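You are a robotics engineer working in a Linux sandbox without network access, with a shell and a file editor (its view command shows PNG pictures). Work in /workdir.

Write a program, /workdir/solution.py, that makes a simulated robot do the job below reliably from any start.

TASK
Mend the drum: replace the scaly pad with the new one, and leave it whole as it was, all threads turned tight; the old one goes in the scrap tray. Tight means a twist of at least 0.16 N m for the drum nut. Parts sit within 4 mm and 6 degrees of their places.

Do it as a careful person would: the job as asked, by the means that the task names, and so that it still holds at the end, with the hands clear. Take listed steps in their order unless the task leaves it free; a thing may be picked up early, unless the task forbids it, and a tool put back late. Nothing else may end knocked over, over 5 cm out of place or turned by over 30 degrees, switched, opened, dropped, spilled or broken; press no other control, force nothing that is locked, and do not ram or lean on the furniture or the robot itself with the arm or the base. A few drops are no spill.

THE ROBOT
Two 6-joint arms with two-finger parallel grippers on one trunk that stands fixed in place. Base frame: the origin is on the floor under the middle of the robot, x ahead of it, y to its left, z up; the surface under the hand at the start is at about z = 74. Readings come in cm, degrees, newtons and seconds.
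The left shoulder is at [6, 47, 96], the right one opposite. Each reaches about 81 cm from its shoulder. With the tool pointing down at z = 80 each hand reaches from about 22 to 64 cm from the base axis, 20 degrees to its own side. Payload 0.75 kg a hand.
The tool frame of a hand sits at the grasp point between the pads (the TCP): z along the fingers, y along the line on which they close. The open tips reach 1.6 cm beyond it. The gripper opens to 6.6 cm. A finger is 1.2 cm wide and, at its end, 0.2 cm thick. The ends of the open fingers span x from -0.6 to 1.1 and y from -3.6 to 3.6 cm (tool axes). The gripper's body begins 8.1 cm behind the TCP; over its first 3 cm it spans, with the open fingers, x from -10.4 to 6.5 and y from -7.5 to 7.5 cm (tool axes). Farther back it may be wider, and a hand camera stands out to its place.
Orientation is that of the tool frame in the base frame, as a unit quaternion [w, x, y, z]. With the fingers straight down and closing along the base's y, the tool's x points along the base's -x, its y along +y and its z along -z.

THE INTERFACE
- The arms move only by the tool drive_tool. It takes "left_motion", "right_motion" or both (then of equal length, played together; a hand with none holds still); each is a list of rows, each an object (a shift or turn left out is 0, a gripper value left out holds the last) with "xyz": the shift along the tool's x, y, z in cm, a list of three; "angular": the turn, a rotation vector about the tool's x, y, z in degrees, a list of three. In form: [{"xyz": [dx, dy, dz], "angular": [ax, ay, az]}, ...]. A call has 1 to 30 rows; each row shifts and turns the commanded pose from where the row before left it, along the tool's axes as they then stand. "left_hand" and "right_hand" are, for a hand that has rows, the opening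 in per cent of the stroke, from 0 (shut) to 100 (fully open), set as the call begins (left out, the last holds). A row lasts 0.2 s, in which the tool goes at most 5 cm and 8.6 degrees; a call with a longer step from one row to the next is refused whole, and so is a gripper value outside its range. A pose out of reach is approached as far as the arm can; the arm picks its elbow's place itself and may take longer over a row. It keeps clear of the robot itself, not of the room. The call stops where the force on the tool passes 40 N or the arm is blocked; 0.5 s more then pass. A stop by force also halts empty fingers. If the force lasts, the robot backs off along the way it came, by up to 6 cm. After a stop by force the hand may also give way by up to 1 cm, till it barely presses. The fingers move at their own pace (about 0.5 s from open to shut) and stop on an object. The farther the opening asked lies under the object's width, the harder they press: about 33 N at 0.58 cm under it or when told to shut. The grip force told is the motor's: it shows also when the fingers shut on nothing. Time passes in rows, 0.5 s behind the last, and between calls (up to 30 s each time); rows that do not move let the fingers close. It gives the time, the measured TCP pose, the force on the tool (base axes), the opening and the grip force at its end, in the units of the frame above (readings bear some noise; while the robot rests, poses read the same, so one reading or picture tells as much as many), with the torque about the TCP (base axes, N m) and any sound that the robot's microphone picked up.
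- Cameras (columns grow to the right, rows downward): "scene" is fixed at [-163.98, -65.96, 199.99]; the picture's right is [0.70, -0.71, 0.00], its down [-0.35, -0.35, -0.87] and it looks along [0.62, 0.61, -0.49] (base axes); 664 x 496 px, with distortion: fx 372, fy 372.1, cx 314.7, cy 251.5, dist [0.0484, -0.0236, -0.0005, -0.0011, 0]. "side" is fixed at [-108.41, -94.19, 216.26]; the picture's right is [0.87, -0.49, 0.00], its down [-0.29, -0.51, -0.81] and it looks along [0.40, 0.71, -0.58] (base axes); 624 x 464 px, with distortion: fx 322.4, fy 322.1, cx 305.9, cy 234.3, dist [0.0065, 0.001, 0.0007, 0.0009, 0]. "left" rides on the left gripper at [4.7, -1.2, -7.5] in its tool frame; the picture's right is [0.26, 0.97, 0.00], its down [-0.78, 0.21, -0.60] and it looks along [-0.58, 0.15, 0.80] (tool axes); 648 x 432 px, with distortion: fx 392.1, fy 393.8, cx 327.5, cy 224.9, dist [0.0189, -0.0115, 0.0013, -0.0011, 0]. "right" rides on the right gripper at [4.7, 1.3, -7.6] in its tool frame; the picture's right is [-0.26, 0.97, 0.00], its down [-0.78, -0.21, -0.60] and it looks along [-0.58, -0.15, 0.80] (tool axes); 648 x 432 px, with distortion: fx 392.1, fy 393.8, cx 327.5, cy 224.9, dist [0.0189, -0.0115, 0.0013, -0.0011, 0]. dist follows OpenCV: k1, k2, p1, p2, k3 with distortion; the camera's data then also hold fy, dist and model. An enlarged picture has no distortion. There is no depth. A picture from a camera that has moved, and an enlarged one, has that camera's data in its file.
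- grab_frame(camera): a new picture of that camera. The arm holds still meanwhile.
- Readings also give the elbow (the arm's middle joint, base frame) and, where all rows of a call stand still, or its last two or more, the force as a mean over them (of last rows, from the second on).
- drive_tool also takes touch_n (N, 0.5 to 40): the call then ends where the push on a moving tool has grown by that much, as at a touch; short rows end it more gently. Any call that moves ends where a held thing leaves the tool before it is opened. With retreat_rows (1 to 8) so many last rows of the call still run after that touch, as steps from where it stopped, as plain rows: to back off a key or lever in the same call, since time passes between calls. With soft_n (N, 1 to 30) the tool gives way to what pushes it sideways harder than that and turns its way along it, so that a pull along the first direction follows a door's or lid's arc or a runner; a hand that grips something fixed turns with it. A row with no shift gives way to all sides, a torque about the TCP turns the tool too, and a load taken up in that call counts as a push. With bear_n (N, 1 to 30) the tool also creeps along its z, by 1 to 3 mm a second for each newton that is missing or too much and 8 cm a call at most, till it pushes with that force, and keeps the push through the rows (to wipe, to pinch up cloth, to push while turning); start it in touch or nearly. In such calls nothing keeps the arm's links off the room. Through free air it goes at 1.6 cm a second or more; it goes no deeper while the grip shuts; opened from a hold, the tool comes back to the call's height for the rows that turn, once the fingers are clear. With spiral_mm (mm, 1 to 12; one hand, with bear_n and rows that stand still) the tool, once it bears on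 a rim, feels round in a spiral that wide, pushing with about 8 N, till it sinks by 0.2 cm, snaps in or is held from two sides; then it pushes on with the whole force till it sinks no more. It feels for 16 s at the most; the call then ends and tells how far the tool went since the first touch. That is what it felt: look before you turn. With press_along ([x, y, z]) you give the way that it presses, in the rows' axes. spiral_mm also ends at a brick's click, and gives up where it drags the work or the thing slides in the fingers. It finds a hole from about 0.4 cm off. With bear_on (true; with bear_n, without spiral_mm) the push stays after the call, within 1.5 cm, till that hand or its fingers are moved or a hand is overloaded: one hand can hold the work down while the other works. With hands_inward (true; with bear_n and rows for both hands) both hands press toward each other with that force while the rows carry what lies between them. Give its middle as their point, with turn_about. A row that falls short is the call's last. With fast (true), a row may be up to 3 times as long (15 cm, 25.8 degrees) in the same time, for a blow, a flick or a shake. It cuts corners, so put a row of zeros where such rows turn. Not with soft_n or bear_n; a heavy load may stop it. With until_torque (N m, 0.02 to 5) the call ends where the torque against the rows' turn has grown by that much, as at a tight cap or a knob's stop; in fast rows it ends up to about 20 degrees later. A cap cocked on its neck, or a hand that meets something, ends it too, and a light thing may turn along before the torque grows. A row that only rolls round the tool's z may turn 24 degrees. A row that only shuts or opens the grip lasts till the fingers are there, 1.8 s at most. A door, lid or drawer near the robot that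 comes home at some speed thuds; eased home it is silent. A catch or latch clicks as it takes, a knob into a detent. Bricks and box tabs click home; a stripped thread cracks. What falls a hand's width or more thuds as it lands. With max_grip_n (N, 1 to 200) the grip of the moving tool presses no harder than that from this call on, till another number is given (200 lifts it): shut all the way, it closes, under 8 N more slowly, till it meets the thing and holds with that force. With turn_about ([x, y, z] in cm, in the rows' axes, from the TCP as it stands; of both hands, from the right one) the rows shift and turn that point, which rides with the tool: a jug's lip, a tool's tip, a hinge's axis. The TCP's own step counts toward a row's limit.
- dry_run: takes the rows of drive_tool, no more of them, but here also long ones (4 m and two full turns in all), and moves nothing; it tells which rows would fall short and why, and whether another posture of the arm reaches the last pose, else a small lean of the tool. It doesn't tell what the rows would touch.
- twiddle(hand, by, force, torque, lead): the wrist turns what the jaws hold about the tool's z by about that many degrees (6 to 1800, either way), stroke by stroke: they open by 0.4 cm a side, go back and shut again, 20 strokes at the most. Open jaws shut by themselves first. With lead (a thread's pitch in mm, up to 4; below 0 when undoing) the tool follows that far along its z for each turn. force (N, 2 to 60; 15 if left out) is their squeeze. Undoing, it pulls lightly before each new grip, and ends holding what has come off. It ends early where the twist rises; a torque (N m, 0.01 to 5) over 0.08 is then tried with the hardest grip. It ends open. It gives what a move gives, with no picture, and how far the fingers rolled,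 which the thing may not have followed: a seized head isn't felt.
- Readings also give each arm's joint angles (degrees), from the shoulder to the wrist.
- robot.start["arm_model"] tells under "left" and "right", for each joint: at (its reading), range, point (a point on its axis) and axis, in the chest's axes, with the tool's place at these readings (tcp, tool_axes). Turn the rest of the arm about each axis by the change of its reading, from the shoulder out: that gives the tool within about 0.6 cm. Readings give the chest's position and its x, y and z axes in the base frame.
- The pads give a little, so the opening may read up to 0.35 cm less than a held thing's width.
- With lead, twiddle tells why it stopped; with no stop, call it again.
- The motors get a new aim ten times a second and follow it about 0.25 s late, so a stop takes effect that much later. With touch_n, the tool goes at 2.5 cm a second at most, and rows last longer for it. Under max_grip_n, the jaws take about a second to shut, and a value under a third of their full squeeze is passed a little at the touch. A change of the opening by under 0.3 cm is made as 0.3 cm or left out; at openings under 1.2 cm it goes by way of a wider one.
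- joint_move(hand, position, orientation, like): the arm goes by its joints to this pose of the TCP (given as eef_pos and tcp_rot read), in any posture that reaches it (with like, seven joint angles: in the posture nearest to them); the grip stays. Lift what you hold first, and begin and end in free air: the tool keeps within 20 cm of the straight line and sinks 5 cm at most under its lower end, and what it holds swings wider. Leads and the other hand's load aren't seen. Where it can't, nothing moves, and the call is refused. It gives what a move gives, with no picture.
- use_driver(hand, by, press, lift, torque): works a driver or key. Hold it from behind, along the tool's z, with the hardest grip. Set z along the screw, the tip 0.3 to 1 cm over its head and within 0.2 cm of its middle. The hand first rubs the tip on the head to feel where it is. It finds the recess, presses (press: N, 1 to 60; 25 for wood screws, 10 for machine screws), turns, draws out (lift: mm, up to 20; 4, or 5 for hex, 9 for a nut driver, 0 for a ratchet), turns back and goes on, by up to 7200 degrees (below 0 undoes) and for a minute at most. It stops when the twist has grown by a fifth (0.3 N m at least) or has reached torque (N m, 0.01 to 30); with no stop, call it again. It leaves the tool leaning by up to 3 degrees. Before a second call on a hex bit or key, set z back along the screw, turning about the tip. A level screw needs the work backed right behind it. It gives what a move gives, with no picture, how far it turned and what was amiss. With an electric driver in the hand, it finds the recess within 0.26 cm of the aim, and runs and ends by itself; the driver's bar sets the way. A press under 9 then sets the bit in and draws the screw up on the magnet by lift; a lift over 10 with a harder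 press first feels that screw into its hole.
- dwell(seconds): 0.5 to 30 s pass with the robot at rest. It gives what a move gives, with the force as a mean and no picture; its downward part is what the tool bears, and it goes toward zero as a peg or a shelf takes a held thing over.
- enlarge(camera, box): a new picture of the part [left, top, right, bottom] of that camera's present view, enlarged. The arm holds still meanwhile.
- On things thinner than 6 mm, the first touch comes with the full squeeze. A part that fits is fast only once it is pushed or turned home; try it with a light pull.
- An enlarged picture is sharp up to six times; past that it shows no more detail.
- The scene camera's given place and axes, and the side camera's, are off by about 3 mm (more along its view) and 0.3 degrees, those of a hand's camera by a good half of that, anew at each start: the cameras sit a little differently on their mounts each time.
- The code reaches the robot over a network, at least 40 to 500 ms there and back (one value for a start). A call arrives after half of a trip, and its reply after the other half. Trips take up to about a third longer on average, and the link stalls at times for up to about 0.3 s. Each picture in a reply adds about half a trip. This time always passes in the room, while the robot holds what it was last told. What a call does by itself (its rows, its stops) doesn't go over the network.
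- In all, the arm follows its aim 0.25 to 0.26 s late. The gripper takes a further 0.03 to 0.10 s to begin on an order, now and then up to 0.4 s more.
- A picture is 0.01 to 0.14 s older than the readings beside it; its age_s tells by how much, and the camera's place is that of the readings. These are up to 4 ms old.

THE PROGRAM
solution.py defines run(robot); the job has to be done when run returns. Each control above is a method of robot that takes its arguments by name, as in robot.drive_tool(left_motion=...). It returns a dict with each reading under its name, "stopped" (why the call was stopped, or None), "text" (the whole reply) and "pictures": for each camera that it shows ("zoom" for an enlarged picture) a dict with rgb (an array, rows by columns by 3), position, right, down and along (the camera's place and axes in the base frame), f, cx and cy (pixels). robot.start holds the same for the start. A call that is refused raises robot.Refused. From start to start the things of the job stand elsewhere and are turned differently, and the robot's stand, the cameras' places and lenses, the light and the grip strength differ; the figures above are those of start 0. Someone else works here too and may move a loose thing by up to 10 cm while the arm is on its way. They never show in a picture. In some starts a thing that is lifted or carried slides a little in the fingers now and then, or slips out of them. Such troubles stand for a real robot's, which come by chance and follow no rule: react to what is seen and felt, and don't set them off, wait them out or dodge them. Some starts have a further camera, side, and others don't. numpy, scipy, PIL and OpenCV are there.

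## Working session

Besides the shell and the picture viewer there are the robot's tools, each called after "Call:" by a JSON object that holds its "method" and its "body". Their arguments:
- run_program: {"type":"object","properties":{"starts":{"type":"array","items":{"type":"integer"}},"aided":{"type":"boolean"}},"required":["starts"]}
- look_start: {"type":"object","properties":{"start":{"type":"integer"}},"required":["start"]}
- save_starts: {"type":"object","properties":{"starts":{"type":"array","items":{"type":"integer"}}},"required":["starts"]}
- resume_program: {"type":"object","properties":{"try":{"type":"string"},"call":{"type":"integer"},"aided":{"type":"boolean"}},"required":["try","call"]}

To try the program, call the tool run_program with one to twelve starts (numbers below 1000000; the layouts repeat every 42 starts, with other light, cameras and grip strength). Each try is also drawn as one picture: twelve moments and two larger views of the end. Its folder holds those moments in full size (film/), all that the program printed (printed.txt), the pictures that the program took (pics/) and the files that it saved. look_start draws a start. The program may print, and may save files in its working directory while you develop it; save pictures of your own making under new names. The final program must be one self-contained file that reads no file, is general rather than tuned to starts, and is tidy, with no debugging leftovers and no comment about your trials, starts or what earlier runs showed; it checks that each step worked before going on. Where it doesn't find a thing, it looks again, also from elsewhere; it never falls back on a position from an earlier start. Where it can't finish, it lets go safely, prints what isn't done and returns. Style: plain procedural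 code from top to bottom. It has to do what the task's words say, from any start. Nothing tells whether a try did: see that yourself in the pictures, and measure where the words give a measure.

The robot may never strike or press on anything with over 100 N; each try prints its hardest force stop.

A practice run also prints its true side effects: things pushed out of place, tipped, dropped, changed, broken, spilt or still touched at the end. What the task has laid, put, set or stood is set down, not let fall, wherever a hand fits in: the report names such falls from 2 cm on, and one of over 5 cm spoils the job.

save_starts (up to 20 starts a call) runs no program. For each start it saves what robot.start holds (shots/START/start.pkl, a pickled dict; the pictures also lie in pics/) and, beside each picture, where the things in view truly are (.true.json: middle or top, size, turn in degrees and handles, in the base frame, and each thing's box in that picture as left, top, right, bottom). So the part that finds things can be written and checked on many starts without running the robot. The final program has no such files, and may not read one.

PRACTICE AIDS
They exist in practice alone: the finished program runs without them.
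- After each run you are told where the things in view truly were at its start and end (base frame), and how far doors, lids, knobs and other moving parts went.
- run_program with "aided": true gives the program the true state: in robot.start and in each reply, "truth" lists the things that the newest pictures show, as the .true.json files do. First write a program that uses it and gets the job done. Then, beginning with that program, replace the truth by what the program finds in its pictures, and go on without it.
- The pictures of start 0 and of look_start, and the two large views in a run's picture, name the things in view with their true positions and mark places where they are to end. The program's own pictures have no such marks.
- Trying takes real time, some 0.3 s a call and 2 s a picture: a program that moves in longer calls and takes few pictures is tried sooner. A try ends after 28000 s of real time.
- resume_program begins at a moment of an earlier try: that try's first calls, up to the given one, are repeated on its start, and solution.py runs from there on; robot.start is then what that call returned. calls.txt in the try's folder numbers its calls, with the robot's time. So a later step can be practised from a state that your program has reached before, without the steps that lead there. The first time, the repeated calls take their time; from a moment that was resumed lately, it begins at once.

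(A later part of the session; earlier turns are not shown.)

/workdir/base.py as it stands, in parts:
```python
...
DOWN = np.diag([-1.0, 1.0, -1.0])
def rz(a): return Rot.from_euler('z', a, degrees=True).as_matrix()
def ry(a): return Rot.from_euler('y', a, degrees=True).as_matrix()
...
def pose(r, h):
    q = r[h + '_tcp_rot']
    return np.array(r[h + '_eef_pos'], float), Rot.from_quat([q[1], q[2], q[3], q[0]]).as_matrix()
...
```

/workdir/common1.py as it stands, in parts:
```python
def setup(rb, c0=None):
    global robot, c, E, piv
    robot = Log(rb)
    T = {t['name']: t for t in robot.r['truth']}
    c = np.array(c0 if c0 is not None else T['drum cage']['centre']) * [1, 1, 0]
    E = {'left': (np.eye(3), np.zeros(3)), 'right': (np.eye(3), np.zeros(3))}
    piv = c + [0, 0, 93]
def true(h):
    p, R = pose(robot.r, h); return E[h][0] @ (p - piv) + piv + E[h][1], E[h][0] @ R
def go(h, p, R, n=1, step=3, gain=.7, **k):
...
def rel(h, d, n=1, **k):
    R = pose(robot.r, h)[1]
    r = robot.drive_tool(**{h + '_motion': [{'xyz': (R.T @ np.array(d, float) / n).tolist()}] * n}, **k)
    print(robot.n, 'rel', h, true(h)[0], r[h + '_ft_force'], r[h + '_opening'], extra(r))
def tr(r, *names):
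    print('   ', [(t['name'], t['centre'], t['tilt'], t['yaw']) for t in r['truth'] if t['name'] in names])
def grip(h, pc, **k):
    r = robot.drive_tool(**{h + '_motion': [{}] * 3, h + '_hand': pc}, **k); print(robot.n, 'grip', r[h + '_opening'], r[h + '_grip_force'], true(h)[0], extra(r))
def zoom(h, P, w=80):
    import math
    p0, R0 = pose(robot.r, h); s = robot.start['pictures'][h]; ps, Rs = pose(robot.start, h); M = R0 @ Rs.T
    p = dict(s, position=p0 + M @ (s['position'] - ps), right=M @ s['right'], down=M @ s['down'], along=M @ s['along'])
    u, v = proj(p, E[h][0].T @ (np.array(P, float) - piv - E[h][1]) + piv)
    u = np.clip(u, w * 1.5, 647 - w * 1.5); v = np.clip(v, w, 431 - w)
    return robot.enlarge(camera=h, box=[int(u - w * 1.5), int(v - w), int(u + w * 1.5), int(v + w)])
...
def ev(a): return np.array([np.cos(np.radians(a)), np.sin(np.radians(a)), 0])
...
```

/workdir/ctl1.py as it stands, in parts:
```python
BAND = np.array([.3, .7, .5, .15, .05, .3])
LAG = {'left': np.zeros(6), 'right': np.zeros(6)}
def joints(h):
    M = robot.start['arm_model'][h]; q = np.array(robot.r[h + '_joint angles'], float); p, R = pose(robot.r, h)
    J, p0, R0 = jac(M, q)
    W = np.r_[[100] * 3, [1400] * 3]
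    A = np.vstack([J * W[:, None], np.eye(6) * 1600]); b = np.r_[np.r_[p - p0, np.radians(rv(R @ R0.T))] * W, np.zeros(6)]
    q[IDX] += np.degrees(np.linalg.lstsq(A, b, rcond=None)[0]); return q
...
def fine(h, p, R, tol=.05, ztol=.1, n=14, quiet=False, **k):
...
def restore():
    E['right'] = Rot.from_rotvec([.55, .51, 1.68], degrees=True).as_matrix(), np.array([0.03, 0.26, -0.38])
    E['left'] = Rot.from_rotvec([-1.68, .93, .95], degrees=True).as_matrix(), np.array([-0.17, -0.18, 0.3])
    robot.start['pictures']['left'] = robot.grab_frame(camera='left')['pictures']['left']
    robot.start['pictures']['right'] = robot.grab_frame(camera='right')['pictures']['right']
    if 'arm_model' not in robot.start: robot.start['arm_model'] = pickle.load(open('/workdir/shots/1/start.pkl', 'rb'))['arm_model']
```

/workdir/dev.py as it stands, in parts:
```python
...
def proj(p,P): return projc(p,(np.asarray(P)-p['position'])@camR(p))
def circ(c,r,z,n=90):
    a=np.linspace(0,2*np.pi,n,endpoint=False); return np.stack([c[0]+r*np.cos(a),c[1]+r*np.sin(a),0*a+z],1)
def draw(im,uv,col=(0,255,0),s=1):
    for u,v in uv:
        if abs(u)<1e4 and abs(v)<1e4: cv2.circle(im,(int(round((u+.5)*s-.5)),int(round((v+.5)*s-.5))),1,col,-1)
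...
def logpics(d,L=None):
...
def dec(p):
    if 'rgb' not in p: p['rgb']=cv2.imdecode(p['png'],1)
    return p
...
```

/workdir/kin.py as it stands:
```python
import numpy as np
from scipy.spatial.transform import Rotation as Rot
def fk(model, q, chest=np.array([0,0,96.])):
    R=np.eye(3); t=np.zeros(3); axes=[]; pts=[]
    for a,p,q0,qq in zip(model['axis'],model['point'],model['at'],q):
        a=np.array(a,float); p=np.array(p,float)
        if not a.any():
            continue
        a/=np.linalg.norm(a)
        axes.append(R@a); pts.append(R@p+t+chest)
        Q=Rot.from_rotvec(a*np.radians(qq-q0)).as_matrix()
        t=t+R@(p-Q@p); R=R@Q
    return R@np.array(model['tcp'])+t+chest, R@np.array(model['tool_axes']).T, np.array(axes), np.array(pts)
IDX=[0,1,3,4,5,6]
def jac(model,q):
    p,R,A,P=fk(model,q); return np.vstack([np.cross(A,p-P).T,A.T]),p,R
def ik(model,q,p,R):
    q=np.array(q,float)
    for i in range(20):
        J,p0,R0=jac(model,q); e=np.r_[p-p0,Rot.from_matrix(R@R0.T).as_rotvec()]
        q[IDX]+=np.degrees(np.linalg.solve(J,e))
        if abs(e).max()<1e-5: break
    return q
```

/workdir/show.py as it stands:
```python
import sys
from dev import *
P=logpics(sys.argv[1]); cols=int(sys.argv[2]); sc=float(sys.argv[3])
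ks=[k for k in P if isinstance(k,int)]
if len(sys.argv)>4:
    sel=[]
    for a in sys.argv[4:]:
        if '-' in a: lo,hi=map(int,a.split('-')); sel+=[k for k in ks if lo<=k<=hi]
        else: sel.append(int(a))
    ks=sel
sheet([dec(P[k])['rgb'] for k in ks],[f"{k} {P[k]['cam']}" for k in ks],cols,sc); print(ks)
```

Call:
{"method": "resume_program", "body": {"try": "013_start1", "call": 314, "aided": true}}

```text
start 1: the program ran to its end; ended at 446 s after 46 calls; force stops 0; side effects: dr pad is still touched; dr pad does not stay where it was left; picture: runs/014_start1/film.png
truly, at the start (base frame, cm): new pad middle [35.4, 11.8, 81.2], turned -90.0 degrees; end wheel middle [36.5, -6.0, 90.0], turned -90.0 degrees; thrust collar middle [36.5, -6.0, 91.9], turned -90.0 degrees; drum nut middle [36.5, -6.0, 93.1], turned -90.0 degrees; axle bush middle [36.5, -6.0, 95.0], turned -90.0 degrees; scaly pad middle [36.5, -6.0, 83.4], turned -90.0 degrees; scrap top [36.0, -32.5, 75.6], turned -90.0 degrees; drum cage middle [36.5, -6.0, 85.5], turned -90.0 degrees; drum kit board middle [32.0, -6.0, 75.5], turned -90.0 degrees; scrap tray middle [36.0, -32.5, 76.9], turned -90.0 degrees
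truly, at the end (base frame, cm): new pad middle [36.2, -6.1, 95.3], turned -102.0 degrees; end wheel middle [35.3, -58.8, 75.4], turned -164.0 degrees; drum nut middle [23.1, -28.0, 75.9], turned -2.0 degrees; scaly pad middle [36.3, -33.1, 81.6], turned -118.0 degrees; scrap top [36.0, -32.5, 75.6], turned -90.0 degrees; drum cage middle [37.3, -5.5, 85.9], turned -89.0 degrees; drum kit board middle [32.0, -6.0, 75.5], turned -90.0 degrees; scrap tray middle [36.0, -32.5, 76.9], turned -90.0 degrees
3 rel right [ 40.24  -9.93 110.08] [-1.7, -1.1, -3.0] 0.96 []
5 right [ 38.32 -37.05 109.63] err [0.02 0.18 0.63] 0 [3.1, 0.8, 0.9] 0.92 18.4
6 right [ 38.37 -37.43  90.42] err [ 0.06 -0.21  0.43] 0 [0.9, 1.1, 0.5] 0.96 18.9
9 fine right [ 38.28 -37.22  87.26] 0.19/-2.93 0.48/0.55 0.13/-0.34 0.02/0.24 [ 0.68 -0.85  0.35]
    [('scaly pad', [35.9, -33.0, 82.4], 4, -115.0)]
11 rel right [ 38.29 -37.19  86.77] [0.8, -0.5, 3.2] 0.92 []
12 rel right [ 38.73 -37.13  86.54] [2.7, -1.1, 5.9] 0.92 []
13 rel right [ 38.89 -37.17  86.45] [-6.0, -5.8, 16.3] 0.96 []
14 rel right [ 39.24 -37.44  86.15] [-2.7, -5.5, 15.4] 1.04 []
    [('scaly pad', [36.6, -33.3, 81.8], 4, -116.0)]
16 grip 3.92 0.0 [ 38.4  -37.16  85.11] []
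17 rel right [ 35.19 -38.63  89.48] [2.9, 0.7, 0.1] 3.92 []
18 rel right [ 34.92 -39.   102.91] [0.2, 0.2, -3.3] 3.92 []
    [('scaly pad', [36.3, -33.1, 81.6], 0, -118.0)]
20 right [ 35.11  -8.57 103.47] err [ 0.4  -0.18  0.47] 0 [-3.3, -5.6, -3.2] 3.92 0.0
22 right [ 26.02 -20.32 101.08] err [0.35 0.05 0.08] 0 [1.8, 2.2, 1.4] 3.92 0.0
24 left [ 33.24  14.03 103.02] err [-0.23 -0.06  0.01] 0 [-2.9, 3.1, -2.0] 6.56 0.0
26 left [29.89 10.72 91.72] err [ 0.44 -0.01 -0.27] 0 [2.0, -2.1, -0.8] 3.96 0.0
29 fine left [30.17  9.81 89.57] 0.73/-2.24 0.32/-0.22 0.22/-0.33 0.17/-0.06 [-0.05  0.13  0.23]
31 fine left [31.38  8.35 86.6 ] 1.80/-3.19 0.34/-0.23 0.08/-0.20 [ 0.39 -0.2   0.4 ]
33 grip 1.64 8.5 [31.6   8.44 86.57] []
    [('new pad', [36.0, 12.3, 81.3], 0, -88.0)]
36 left [ 31.57   8.4  109.12] err [ 0.21 -0.   -0.88] 0 [-0.1, -0.2, -3.3] 1.36 9.1
    [('new pad', [35.3, 11.8, 103.8], 1, -87.0)]
38 left [ 31.73  -8.21 110.62] err [-0.24  0.38  1.13] 0 [-2.6, 6.9, -3.0] 1.24 10.4
40 fine left [ 32.01  -8.62 108.43] 0.44/-2.13 0.35/0.36 0.06/0.07 [-0.88  0.08 -0.36]
    [('new pad', [36.3, -6.4, 102.7], 0, -102.0), ('drum cage', [36.5, -6.0, 85.5], 0, -89.0)]
44 fine left [ 31.89  -8.68 101.11] 0.23/-7.43 0.89/-2.06 0.09/-0.11 [-1.06 -0.74 -0.03]
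    [('new pad', [36.2, -6.1, 95.3], 2, -102.0), ('drum cage', [37.3, -5.5, 85.9], 6, -89.0)]
```

```bash
cd /workdir && python show.py runs/014_start1 4 .55
```

```text
[1, 2, 4, 10, 15, 19, 21, 23, 25, 32, 34, 35, 37, 41, 42, 45, 46]
```

View /workdir/tmp/m.png

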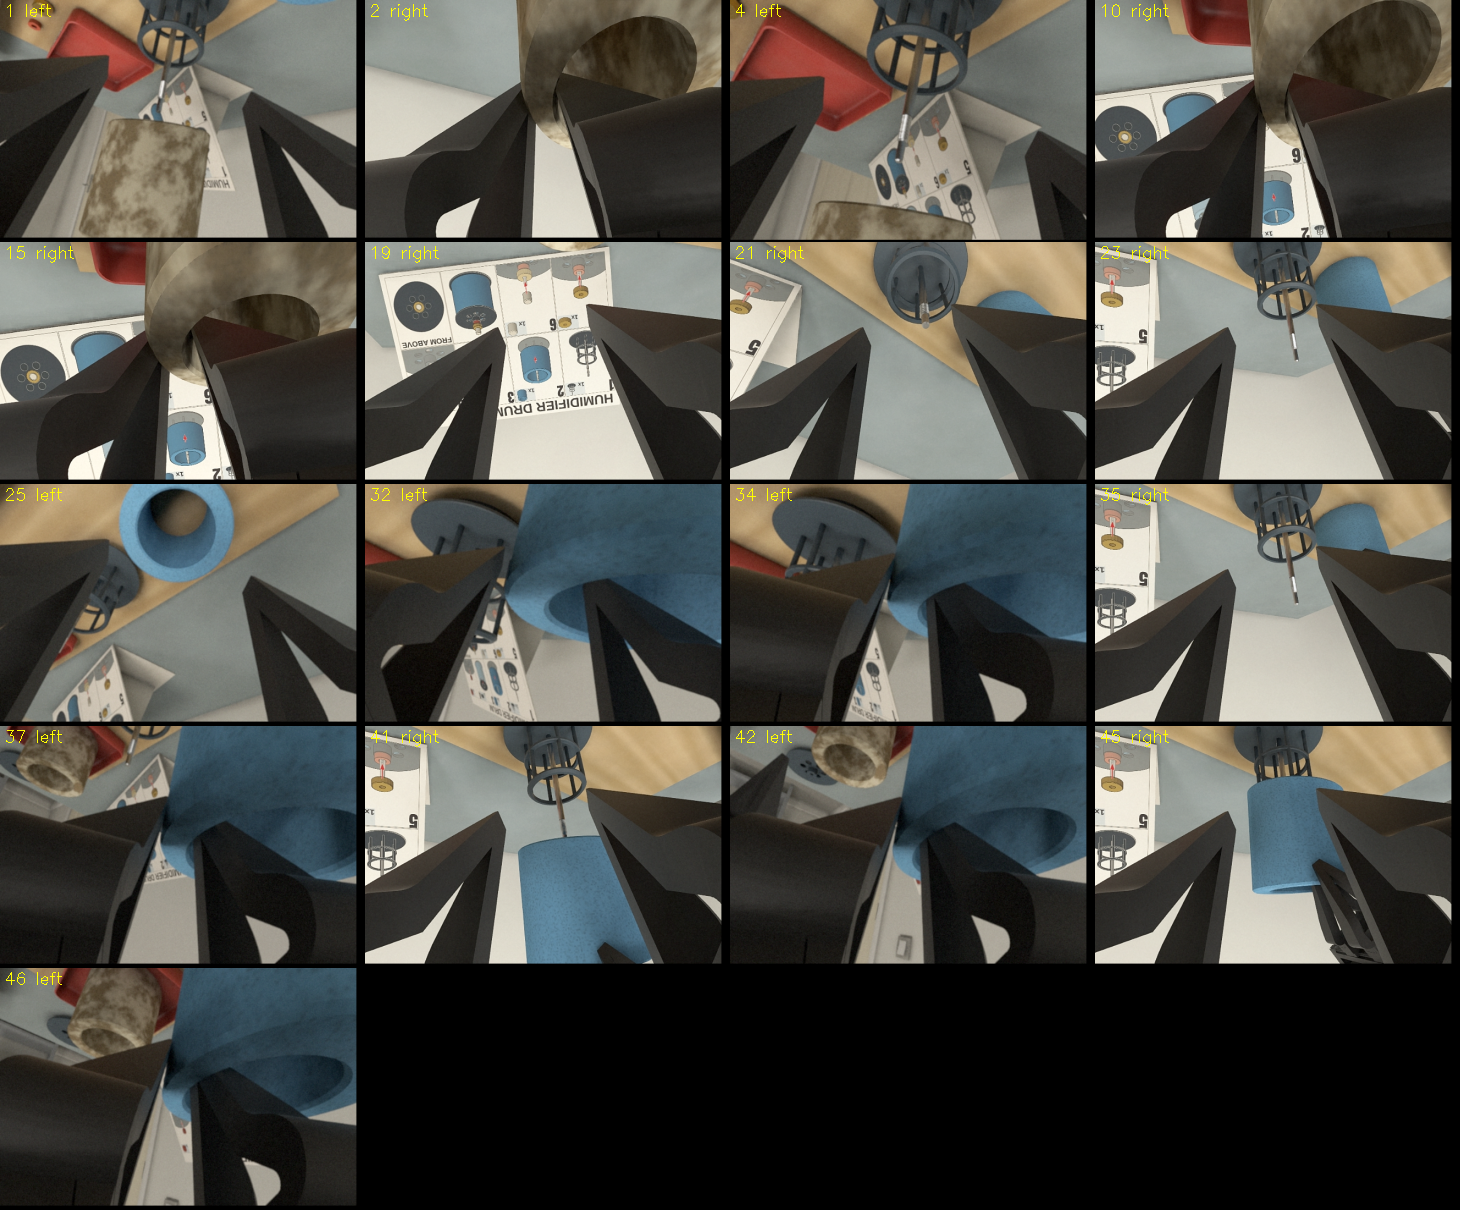

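```bash
cd /workdir && cat > an4.py <<'E'
from dev import *
P=logpics('runs/014_start1')
Er=Rot.from_rotvec([.55, .51, 1.68], degrees=True).as_matrix(), np.array([0.03, 0.26, -0.38]); El=Rot.from_rotvec([-1.68, .93, .95], degrees=True).as_matrix(), np.array([-0.17, -0.18, 0.3]); piv=np.array([36.5,-6,93])
def cor(p):
    E=Er if p['cam']=='right' else El; p=dict(dec(p)); p['position']=E[0]@(np.array(p['position'])-piv)+piv+E[1]
    for k in ('right','down','along'): p[k]=E[0]@np.array(p[k])
    return p
T=[]
for n,box in ((21,(230,0,480,250)),(23,(200,0,450,250)),(41,(230,0,480,250)),(45,(230,50,480,300)),(4,(200,0,500,300)),(25,(200,0,450,250))):
    p=cor(P[n]); s=500/(box[2]-box[0]); im=cv2.resize(p['rgb'][box[1]:box[3],box[0]:box[2]],(500,500),interpolation=cv2.INTER_CUBIC); im=(255*(im/255)**.7).astype(np.uint8)
    c=[36.5,-6]
    L=[(c,6.8,77.4),(c,4.1,86.4),(c,.3,95.6)] if n!=25 else [([35.4,11.8],6.2,87.2),([35.4,11.8],4.3,87.2)]
    if n==41: L+=[([36.3,-6.4],6.2,96.7)]
    if n==45: L+=[([36.2,-6.1],6.2,89.3),([36.2,-6.1],6.2,101.3)]
    for cc,r,z in L: draw(im,proj(p,circ(cc,r,z,60))-box[:2],s=s)
    T.append(im)
Image.fromarray(np.vstack([np.hstack(T[:3]),np.hstack(T[3:])])).save('tmp/m.png')
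for n in (41,45): print([t for t in P[n]['truth'] if t['name'] in('new pad','drum cage')])
E
python an4.py
```

```text
[{'name': 'new pad', 'centre': [36.3, -6.4, 102.7], 'size': [12.4, 12.4, 12.0], 'yaw': -102.0, 'tilt': 0, 'foot_top_z': [96.7, 108.7]}, {'name': 'drum cage', 'centre': [36.5, -6.0, 85.5], 'size': [13.6, 13.6, 20.2], 'yaw': -89.0, 'tilt': 0, 'foot_top_z': [75.4, 95.6]}]
[{'name': 'new pad', 'centre': [36.2, -6.1, 95.3], 'size': [12.4, 12.4, 12.0], 'yaw': -102.0, 'tilt': 2, 'foot_top_z': [89.1, 101.6]}, {'name': 'drum cage', 'centre': [37.3, -5.5, 85.9], 'size': [13.6, 13.6, 20.2], 'yaw': -89.0, 'tilt': 6, 'foot_top_z': [75.0, 96.9]}]
```

View /workdir/tmp/m.png

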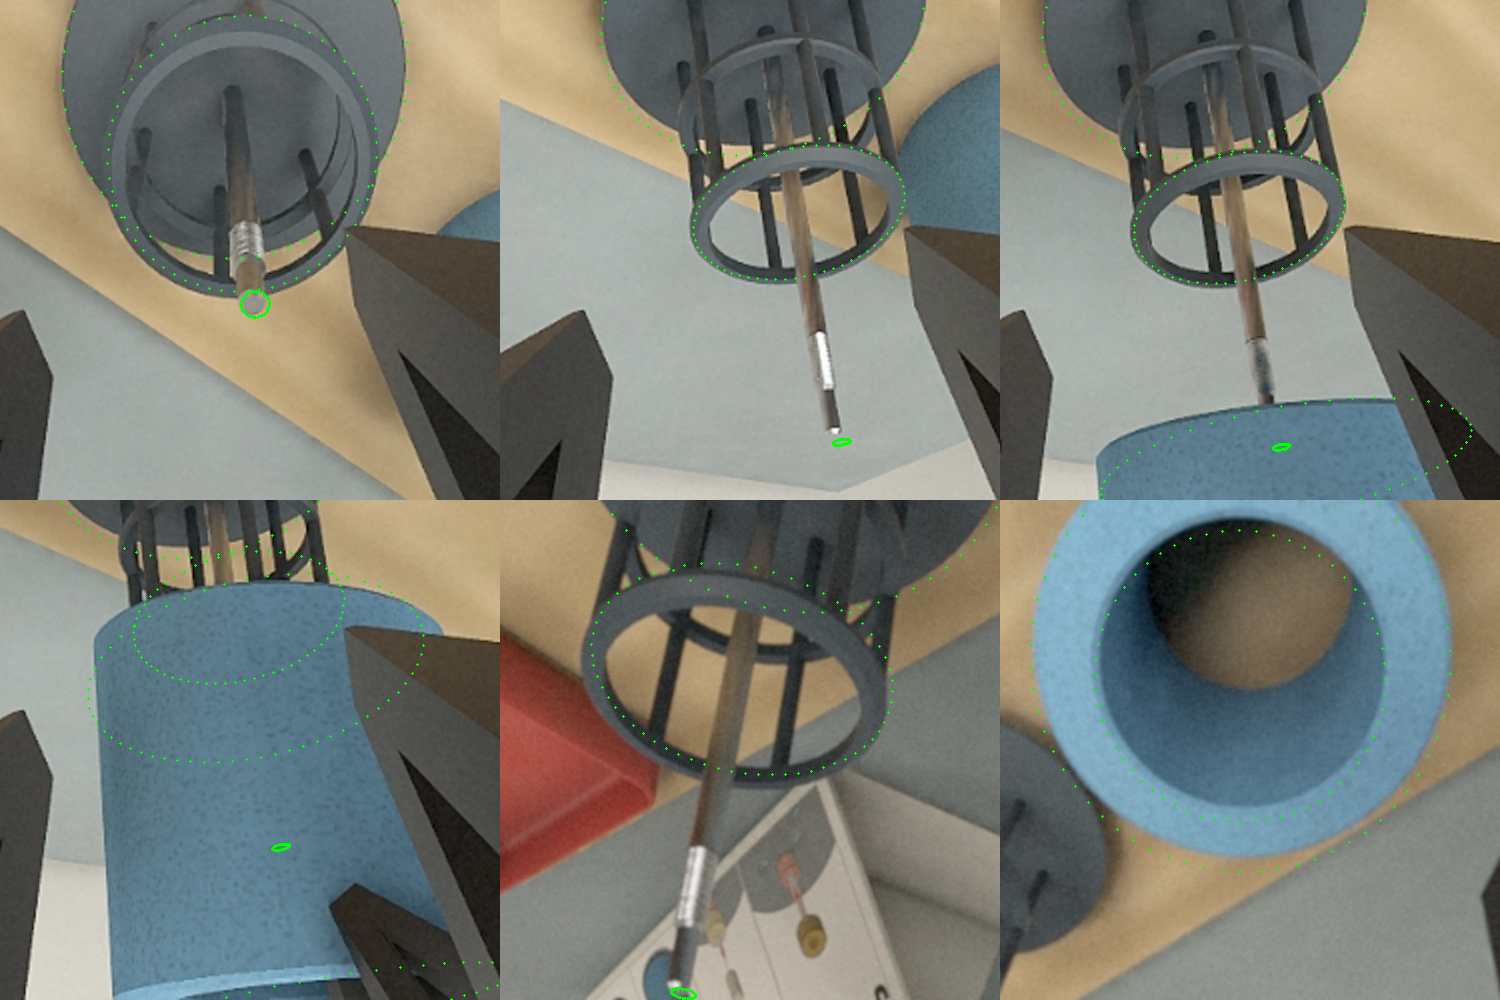

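```bash
cd /workdir && cat > exp1.py <<'E'
def run(rb):
    setup(rb, [36.5, -6, 0]); restore()
    h = 'left'; N = np.array([35.4, 11.8, 0]); az = -50
    go('right', c + 103 * Z - 3 * ev(70), rz(80) @ ry(-20) @ DOWN)
    for pitch, side in ((0, 90), (35, 90)):
        R = rz(az) @ ry(-pitch) @ DOWN; G = N + 5.25 * ev(az + side)
        go(h, G + 92 * Z, R, left_hand=60); fine(h, G + 89.5 * Z, R, .2, .3); fine(h, G + 86.4 * Z, R, .15, .2); robot.grab_frame(camera=h)
        for f in (1.5, 3, 6, 15):
            grip(h, 0, max_grip_n=f)
            if f == 1.5: rel(h, [0, 0, 3], 4)
            r = robot.dwell(seconds=3); print(f, r['left_opening'], r['left_grip_force'])
            tr(robot.grab_frame(camera=h), 'new pad'); robot.grab_frame(camera='right')
        fine(h, G + 86.5 * Z, R, .15, .2); grip(h, 60); rel(h, [0, 0, 6], 4)
        r = robot.grab_frame(camera=h); N = np.array([t['centre'] for t in r['truth'] if t['name'] == 'new pad'][0]) * [1, 1, 0]
E
cat base.py kin.py vis0.py common1.py ctl1.py exp1.py > solution.py
```

```text
(no output)
```

Call:
{"method": "resume_program", "body": {"try": "014_start1", "call": 339, "aided": true}}

```text
start 1: the program ran to its end; ended at 501 s after 63 calls; force stops 0; side effects: none; picture: runs/015_start1/film.png
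truly, at the start (base frame, cm): new pad middle [35.4, 11.8, 81.2], turned -90.0 degrees; end wheel middle [36.5, -6.0, 90.0], turned -90.0 degrees; thrust collar middle [36.5, -6.0, 91.9], turned -90.0 degrees; drum nut middle [36.5, -6.0, 93.1], turned -90.0 degrees; axle bush middle [36.5, -6.0, 95.0], turned -90.0 degrees; scaly pad middle [36.5, -6.0, 83.4], turned -90.0 degrees; scrap top [36.0, -32.5, 75.6], turned -90.0 degrees; drum cage middle [36.5, -6.0, 85.5], turned -90.0 degrees; drum kit board middle [32.0, -6.0, 75.5], turned -90.0 degrees; scrap tray middle [36.0, -32.5, 76.9], turned -90.0 degrees
truly, at the end (base frame, cm): new pad middle [37.8, 12.1, 81.2], turned -84.0 degrees; end wheel middle [35.3, -58.8, 75.4], turned -164.0 degrees; scaly pad middle [36.3, -33.1, 81.6], turned -118.0 degrees; scrap top [36.0, -32.5, 75.6], turned -90.0 degrees; drum cage middle [36.5, -6.0, 85.5], turned -89.0 degrees; drum kit board middle [32.0, -6.0, 75.5], turned -90.0 degrees; scrap tray middle [36.0, -32.5, 76.9], turned -90.0 degrees
3 right [ 34.71  -8.94 102.83] err [-0.76 -0.1  -0.18] 0 [-3.9, -2.5, -0.8] 3.92 0.1
4 left [39.71 14.92 92.62] err [ 0.27 -0.28  0.62] 0 [-0.2, -0.3, 1.0] 3.96 0.0
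7 fine left [39.36 15.17 89.38] 0.42/-3.12 0.24/0.49 0.11/0.33 0.06/0.12 [-0.18 -0.31 -0.29]
10 fine left [39.36 15.06 86.46] 0.15/-2.98 0.25/-0.42 0.17/-0.30 0.13/-0.06 [ 0.17  0.16 -0.02]
12 grip 1.92 1.9 [39.33 15.08 86.41] []
13 rel left [39.02 15.52 88.23] [0.7, -0.2, -3.3] 1.84 []
1.5 1.72 1.5
    [('new pad', [35.4, 12.4, 83.2], 1, -89.0)]
17 grip 1.72 0.6 [39.08 15.45 88.5 ] []
3 1.72 1.1
    [('new pad', [35.5, 12.4, 83.3], 1, -89.0)]
21 grip 1.6 3.2 [39.12 15.37 88.62] []
6 1.44 6.0
    [('new pad', [35.7, 12.3, 83.4], 1, -88.0)]
25 grip 1.2 13.2 [39.24 15.28 88.7 ] []
15 1.04 12.8
    [('new pad', [35.8, 12.1, 83.4], 1, -87.0)]
30 fine left [39.45 15.13 86.64] 0.26/-2.24 0.32/-1.02 0.06/-0.14 [ 0.01  0.1  -0.02]
31 grip 3.96 0.1 [39.41 15.13 86.59] []
32 rel left [39.25 15.49 91.1 ] [0.6, -0.2, -1.8] 3.96 []
34 left [40.21 14.92 92.69] err [-0.13 -0.47  0.67] 0 [2.8, -2.9, -0.8] 3.96 0.1
37 fine left [40.34 15.38 89.56] 0.57/-3.17 0.20/-1.38 0.21/-0.13 0.02/-0.06 [-0.36  0.09 -0.14]
39 fine left [40.44 15.31 86.54] 0.09/-3.16 0.10/-0.24 0.13/-0.14 [-0.46  0.07 -0.69]
41 grip 1.76 2.3 [40.25 15.31 86.34] []
42 rel left [39.87 15.77 88.02] [0.6, 0.5, -3.6] 1.76 []
1.5 1.68 1.7
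    [('new pad', [36.7, 12.6, 83.2], 1, -84.0)]
46 grip 1.64 1.8 [39.88 15.71 88.22] []
3 1.64 0.9
    [('new pad', [36.8, 12.5, 83.3], 1, -84.0)]
50 grip 1.56 4.3 [39.93 15.61 88.36] []
6 1.44 3.1
    [('new pad', [36.8, 12.4, 83.4], 1, -84.0)]
54 grip 1.16 12.7 [40.06 15.54 88.5 ] []
15 0.92 12.9
    [('new pad', [37.0, 12.4, 83.4], 1, -84.0)]
60 fine left [40.42 15.44 86.56] 0.34/-2.01 0.41/-1.17 0.08/-0.28 0.12/-0.07 [-0.55  0.8  -0.56]
61 grip 3.92 0.1 [40.29 15.39 86.53] []
62 rel left [40.02 15.79 91.14] [-1.3, 0.0, -2.7] 3.92 []
```

```bash
cd /workdir && python show.py runs/015_start1 5 .45 3-200
```

```text
[11, 15, 16, 19, 20, 23, 24, 27, 28, 33, 40, 44, 45, 48, 49, 52, 53, 56, 57, 63]
```

View /workdir/tmp/m.png

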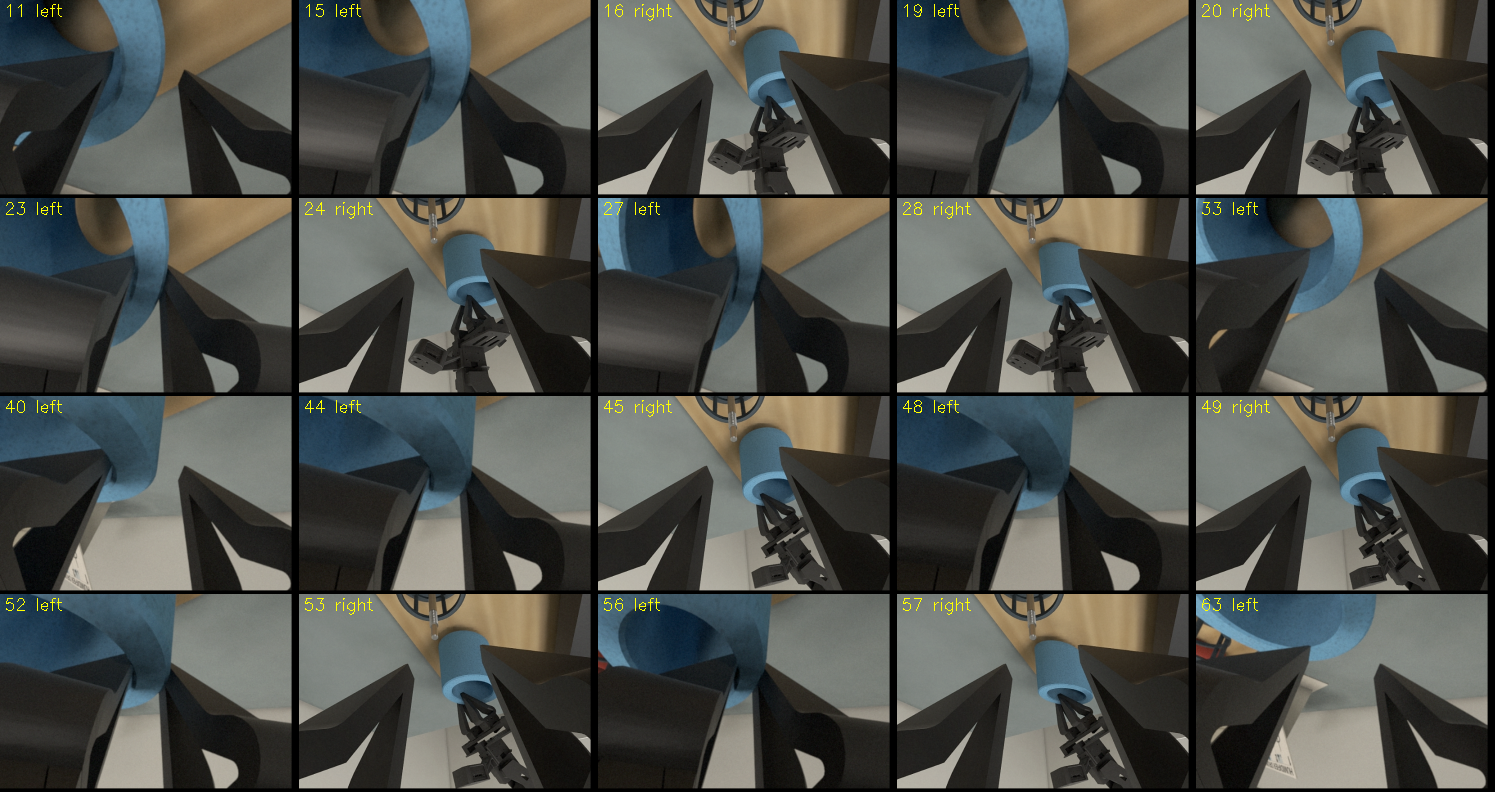

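```bash
cd /workdir && cat > an5.py <<'E'
from dev import *
from base import pose
P=logpics('runs/015_start1')
Er=Rot.from_rotvec([.55, .51, 1.68], degrees=True).as_matrix(), np.array([0.03, 0.26, -0.38]); El=Rot.from_rotvec([-1.68, .93, .95], degrees=True).as_matrix(), np.array([-0.17, -0.18, 0.3]); piv=np.array([36.5,-6,93])
def cor(p):
    E=Er if p['cam']=='right' else El; p=dict(dec(p)); p['position']=E[0]@(np.array(p['position'])-piv)+piv+E[1]
    for k in ('right','down','along'): p[k]=E[0]@np.array(p[k])
    return p
def rect(p,c,z,s=18):
    X,Y=np.meshgrid(np.arange(8,-8,-1/s),np.arange(8,-8,-1/s),indexing='ij'); uv=proj(p,np.stack([X+c[0],Y+c[1],0*X+z],-1)).astype(np.float32)
    im=cv2.remap(p['rgb'],uv[...,0],uv[...,1],cv2.INTER_CUBIC); im=(255*(im/255)**.7).astype(np.uint8)
    for r in (4.3,6.2):
        for a in np.arange(0,6.28,.1): cv2.circle(im,(int(s*(8+r*np.cos(a))),int(s*(8+r*np.sin(a)))),1,(0,255,0),-1)
    return im
R=[[],[],[]]
for n in (11,15,19,23,27):
    p=cor(P[n]); c=[t['centre'] for t in p['truth'] if t['name']=='new pad'][0]
    R[0].append(rect(p,c,c[2]+6)); R[1].append(rect(p,c,c[2]-6)); R[2].append(rect(cor(P[n+1]),c,c[2]+6) if n>11 else R[0][0]*0)
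Image.fromarray(np.vstack([np.hstack(r) for r in R])).save('tmp/m.png')
E
python an5.py
```

```text
(no output)
```

View /workdir/tmp/m.png

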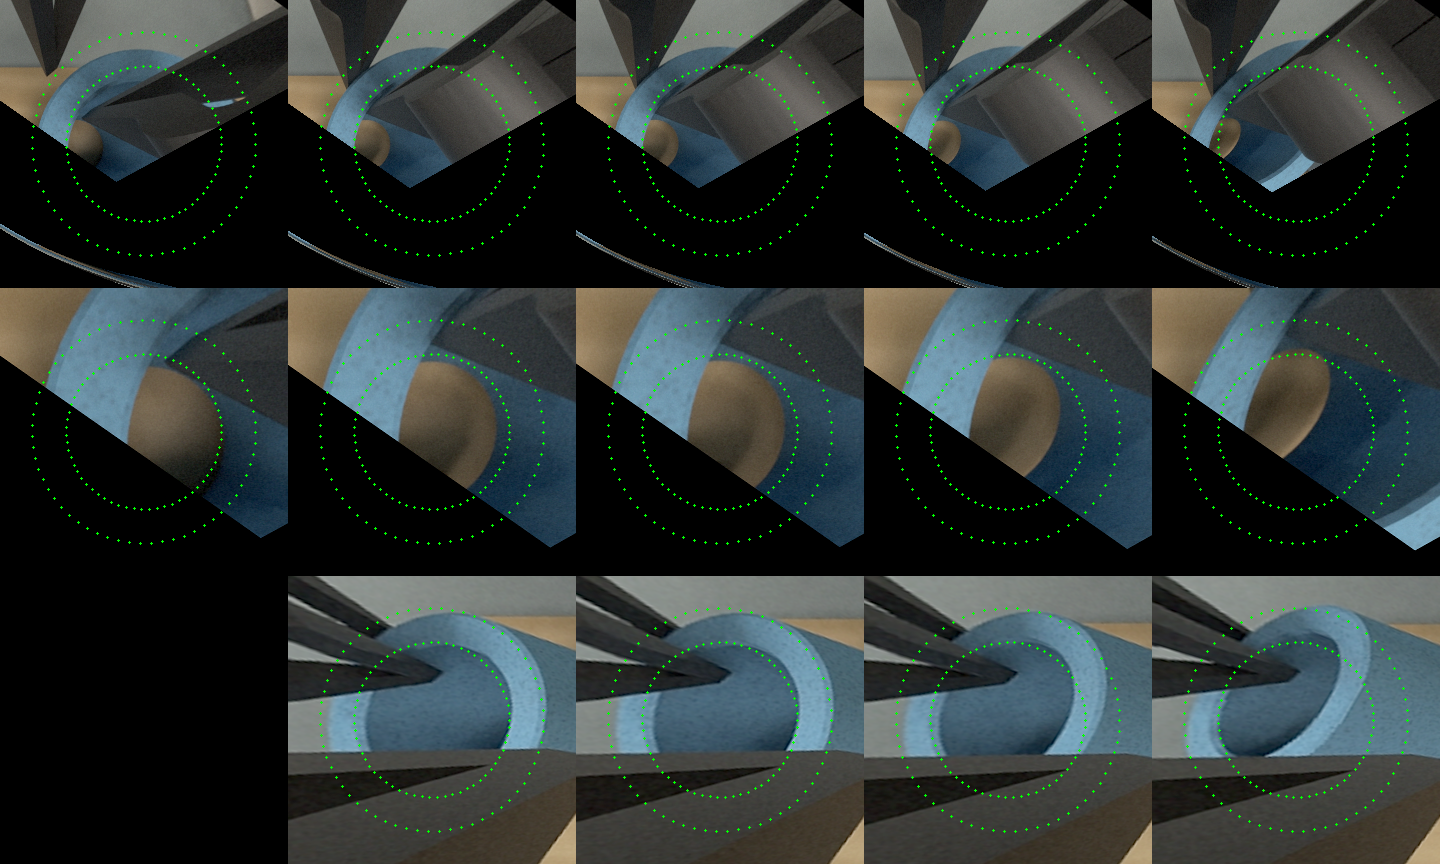

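```bash
cd /workdir && cat > exp1.py <<'E'
def thing(name, cam):
    r = robot.grab_frame(camera=cam); return {t['name']: t for t in r['truth']}[name]
def run(rb):
    setup(rb, [36.5, -6, 0]); restore()
    h = 'left'; N = np.array([35.4, 11.8, 0]); az = -50
    go('right', c + 101 * Z - 14 * ev(45), rz(50) @ ry(-20) @ DOWN)
    R = rz(az) @ ry(-30) @ DOWN; G = N + 5.25 * ev(az + 90) + [-.3, -.4, 0]
    go(h, G + 92 * Z, R, left_hand=60); fine(h, G + 89.5 * Z, R, .2, .3); fine(h, G + 86.2 * Z, R, .1, .2)
    grip(h, 27, max_grip_n=200)
    fine(h, G + 89 * Z, R, .2, .5); r = robot.dwell(seconds=3); print(r['left_opening'], r['left_grip_force']); tr(robot.grab_frame(camera=h), 'new pad')
    go(h, G + 110 * Z, R); tr(robot.grab_frame(camera=h), 'new pad')
    az = -60; R = rz(az) @ ry(-30) @ DOWN; G = c + 5.25 * ev(az + 90)
    go(h, G + 109.5 * Z, R); go(h, G + 101 * Z, R)
    t = thing('new pad', 'right'); G = true(h)[0] + c - t['centre']; print(t, G)
    for z in (94.5, 93.5, 92.8, 92, 91, 90, 88, 86, 84.5, 83.4):
        fine(h, G + z * Z, R, .1, .3, n=4); tr(robot.grab_frame(camera='right'), 'new pad', 'drum cage'); print(robot.r['left_opening'], robot.r['left_grip_force'], robot.r['left_ft_force'])
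E
cat base.py kin.py vis0.py common1.py ctl1.py exp1.py > solution.py
```

```text
(no output)
```

Call:
{"method": "resume_program", "body": {"try": "014_start1", "call": 339, "aided": true}}

```text
start 1: the program ran to its end; ended at 465 s after 45 calls; force stops 0; side effects: dr pad is still touched; picture: runs/016_start1/film.png
truly, at the start (base frame, cm): new pad middle [35.4, 11.8, 81.2], turned -90.0 degrees; end wheel middle [36.5, -6.0, 90.0], turned -90.0 degrees; thrust collar middle [36.5, -6.0, 91.9], turned -90.0 degrees; drum nut middle [36.5, -6.0, 93.1], turned -90.0 degrees; axle bush middle [36.5, -6.0, 95.0], turned -90.0 degrees; scaly pad middle [36.5, -6.0, 83.4], turned -90.0 degrees; scrap top [36.0, -32.5, 75.6], turned -90.0 degrees; drum cage middle [36.5, -6.0, 85.5], turned -90.0 degrees; drum kit board middle [32.0, -6.0, 75.5], turned -90.0 degrees; scrap tray middle [36.0, -32.5, 76.9], turned -90.0 degrees
truly, at the end (base frame, cm): new pad middle [36.6, -5.9, 83.7], turned -96.0 degrees; end wheel middle [35.3, -58.8, 75.4], turned -164.0 degrees; drum nut middle [23.1, -28.0, 75.9], turned -2.0 degrees; scaly pad middle [36.3, -33.1, 81.6], turned -118.0 degrees; drum cage middle [36.7, -5.9, 85.6], turned -89.0 degrees; drum kit board middle [32.0, -6.0, 75.5], turned -90.0 degrees; scrap tray middle [36.0, -32.5, 76.9], turned -90.0 degrees; drum leaflet middle [66.0, -37.0, 87.3], turned -74.0 degrees
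w pad', [35.2, 11.3, 104.6], 1, -87.0)]
16 ['left hand out of reach, approached as far as the arm can: row 7 (row 7: the arm is stretched; short by 0.8 cm and 0.0 degrees)']
16 left [ 41.35  -2.66 111.  ] err [0.29 0.67 1.52] 0 [-1.1, 2.1, -1.7] 1.68 0.3
17 left [ 40.98  -3.65 100.45] err [-0.06 -0.26 -0.56] 0 [3.1, -4.4, 1.0] 1.68 1.4
{'name': 'new pad', 'centre': [36.4, -6.4, 95.0], 'size': [12.4, 12.4, 12.0], 'yaw': -97.0, 'tilt': 1, 'foot_top_z': [88.9, 101.1]} [41.08 -3.25  5.45]
20 fine left [40.99 -3.22 99.8 ] 0.43/-0.49 0.50/1.39 0.09/0.14 [-0.3  -0.07 -0.08]
    [('new pad', [36.5, -5.9, 94.4], 1, -97.0), ('drum cage', [36.5, -6.0, 85.5], 0, -89.0)]
1.68 1.0 [1.2, -1.4, -2.0]
23 fine left [41.04 -3.19 99.04] 0.10/-0.86 0.13/-0.12 0.07/-0.10 [-0.16  0.11 -0.2 ]
    [('new pad', [36.6, -5.9, 93.6], 1, -97.0), ('drum cage', [36.5, -6.0, 85.5], 0, -89.0)]
1.68 0.8 [-2.6, 3.8, -0.5]
26 fine left [41.04 -3.32 98.23] 0.06/-0.80 0.19/-0.46 0.08/0.01 [ 0.36  0.16 -0.5 ]
    [('new pad', [36.5, -6.1, 93.0], 3, -96.0), ('drum cage', [36.5, -6.0, 85.5], 0, -89.0)]
1.68 0.9 [1.8, -2.9, 2.0]
29 fine left [41.11 -3.24 97.52] 0.10/-0.78 0.12/-0.22 0.03/-0.07 [-0.22  0.18  0.15]
    [('new pad', [36.6, -6.0, 92.3], 3, -97.0), ('drum cage', [36.5, -6.0, 85.5], 0, -89.0)]
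1.76 4.1 [0.7, -0.7, 1.4]
31 fine left [41.08 -3.24 96.59] 0.03/-1.07 0.01/-0.14 [-0.05  0.2   0.06]
    [('new pad', [36.5, -5.9, 91.4], 2, -97.0), ('drum cage', [36.5, -6.0, 85.5], 0, -89.0)]
1.8 4.5 [1.2, -1.6, 1.2]
35 fine left [41.1  -3.21 95.36] 0.03/-1.14 0.17/-0.23 0.14/-0.16 0.05/0.09 [-0.52  0.06 -0.03]
    [('new pad', [36.6, -5.9, 90.2], 3, -97.0), ('drum cage', [36.5, -6.0, 85.5], 0, -89.0)]
1.8 4.3 [1.1, -1.9, 1.1]
37 fine left [41.09 -3.25 93.58] 0.02/-1.91 0.01/-0.13 [-0.67 -0.26 -0.14]
    [('new pad', [36.6, -5.9, 88.4], 3, -97.0), ('drum cage', [36.5, -6.0, 85.5], 0, -89.0)]
1.8 5.5 [0.2, 0.0, 2.6]
40 fine left [41.06 -3.29 91.57] 0.07/-2.13 0.11/-0.56 0.05/-0.12 [-0.15  0.07 -0.35]
    [('new pad', [36.6, -5.9, 86.4], 3, -96.0), ('drum cage', [36.5, -6.0, 85.5], 0, -89.0)]
1.8 5.3 [-0.2, -1.7, 2.2]
42 fine left [40.99 -3.28 89.99] 0.10/-1.62 0.09/-0.04 [-0.32  0.33 -0.17]
    [('new pad', [36.6, -5.9, 84.8], 3, -96.0), ('drum cage', [36.6, -6.0, 85.6], 1, -89.0)]
1.8 6.2 [-0.1, -0.8, 1.8]
44 fine left [41.02 -3.32 88.92] 0.12/-1.14 0.09/-0.07 [-0.26  0.17 -0.22]
    [('new pad', [36.6, -5.9, 83.8], 3, -96.0), ('drum cage', [36.7, -5.9, 85.6], 1, -89.0)]
1.8 5.3 [-2.0, 0.1, 1.1]
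```

```bash
cd /workdir && python show.py runs/016_start1 5 .45 3-200
```

```text
[13, 15, 18, 21, 24, 27, 30, 32, 36, 38, 41, 43, 45]
```

View /workdir/tmp/m.png

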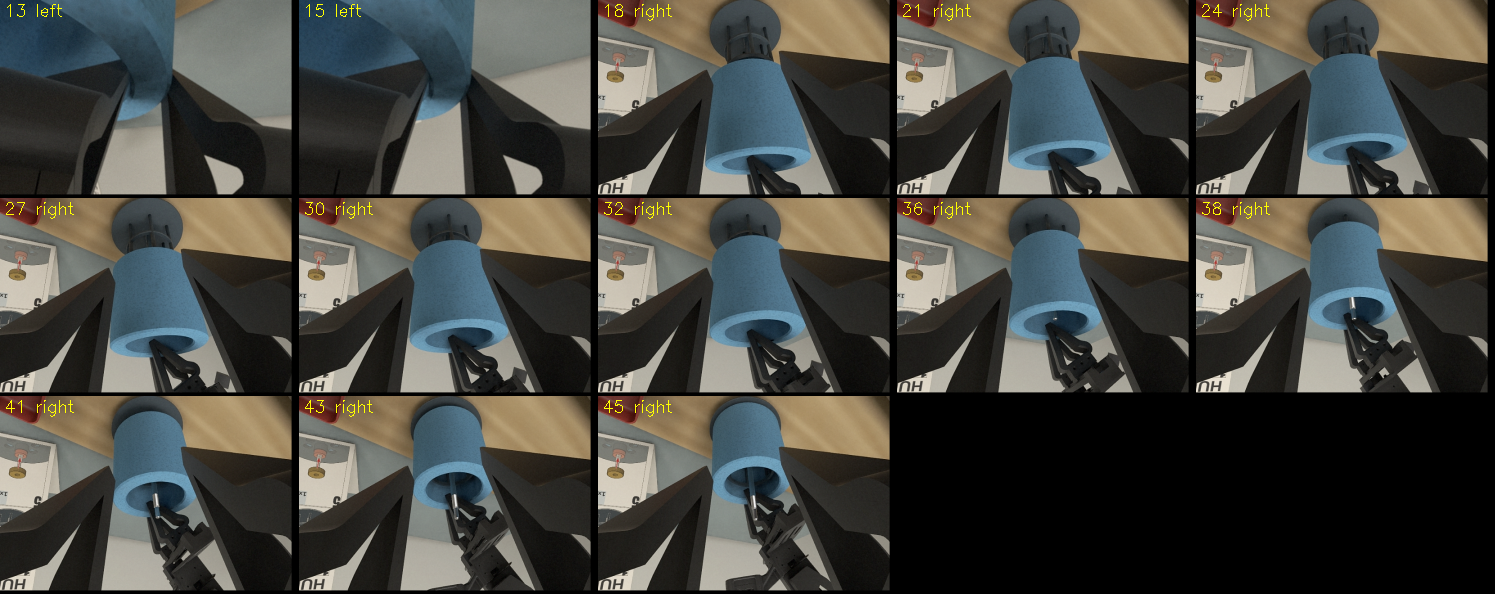

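```bash
cd /workdir && cat >> ctl1.py <<'E'
def thing(name, cam):
    r = robot.grab_frame(camera=cam); return {t['name']: t for t in r['truth']}[name]
def jstep(h, u, **k):
    M = robot.start['arm_model'][h]; q = joints(h); J = jac(M, q)[0] * np.r_[[np.pi / 180] * 3, 1, 1, 1][:, None]; t = J @ u; R0 = pose(robot.r, h)[1]
    r = robot.drive_tool(**{h + '_motion': [{'xyz': (R0.T @ t[:3]).tolist(), 'angular': (R0.T @ t[3:]).tolist()}]}, **k)
    d = (joints(h) - q)[IDX]
    LAG[h] = np.where(abs(d) > .15, BAND * np.sign(d), np.clip(LAG[h] + u - d, -BAND, BAND * 1.)); return d
def dive(h, depth, step=.4, over=2.4):
    M = robot.start['arm_model'][h]; s = -np.sign(jac(M, joints(h))[0][2, 1]); p0 = true(h)[0]; u = np.zeros(6); u[1] = s * step * np.sign(depth); slack = 0; log = []
    while (p0[2] - true(h)[0][2]) * np.sign(depth) < abs(depth) and slack < over:
        d = jstep(h, u); slack += step - abs(d[1]); log.append('%.2f' % (true(h)[0][2] - p0[2]))
    ok = slack < over
    if not ok: jstep(h, -u / step * (slack - 1.4)); LAG[h][1] = BAND[1] * np.sign(u[1])
    print(robot.n, 'dive', ok, true(h)[0] - p0, ' '.join(log), robot.r[h + '_ft_force'][2]); return ok
E
cat > exp1.py <<'E'
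def run(rb):
    setup(rb, [36.5, -6, 0]); restore()
    h = 'left'; R = true(h)[1]
    grip(h, 55); p = true(h)[0]; fine(h, p - 4 * R[:, 2], R, .3, .5, n=2); go(h, p - 12 * R[:, 2], R); tr(robot.grab_frame(camera='right'), 'new pad', 'drum cage')
    go(h, c + 94 * Z - 13 * ev(-60), rz(-60) @ ry(-60) @ DOWN, left_hand=100)
    h = 'right'; R = rz(53) @ DOWN
    go(h, c + 101 * Z, R); robot.grab_frame(camera=h); robot.grab_frame(camera='left')
    P = np.array([36.45, -58.35, 76.85]); R = rz(-20) @ DOWN
    go(h, P + 24 * Z, R); go(h, P + 6 * Z, R); robot.grab_frame(camera=h); fine(h, P + 2.5 * Z, R, .1, .3); fine(h, P, R, .1, .15); grip(h, 0, max_grip_n=200); robot.grab_frame(camera=h)
    go(h, P + 24 * Z, R); R = rz(53) @ DOWN; go(h, c + 101.5 * Z, R); fine(h, c + 100 * Z, R); t = thing('end wheel', 'left'); robot.grab_frame(camera=h); zoom('left', c + 96 * Z, 100)
    G = true(h)[0] + c - t['centre']; print(t, G)
    for o in [(0, 0), (.15, 0), (.3, 0), (-.15, 0), (-.3, 0), (0, .15), (0, .3), (0, -.15), (0, -.3)]:
        fine(h, G + [o[0], o[1], 95.6 + 1.4 + .4], R, .04, .15, quiet=True); print(o, end=' '); dive(h, 1.2); tr(robot.grab_frame(camera='left'), 'end wheel', 'drum cage'); dive(h, -1.3)
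E
cat base.py kin.py vis0.py common1.py ctl1.py exp1.py > solution.py
```

```text
(no output)
```

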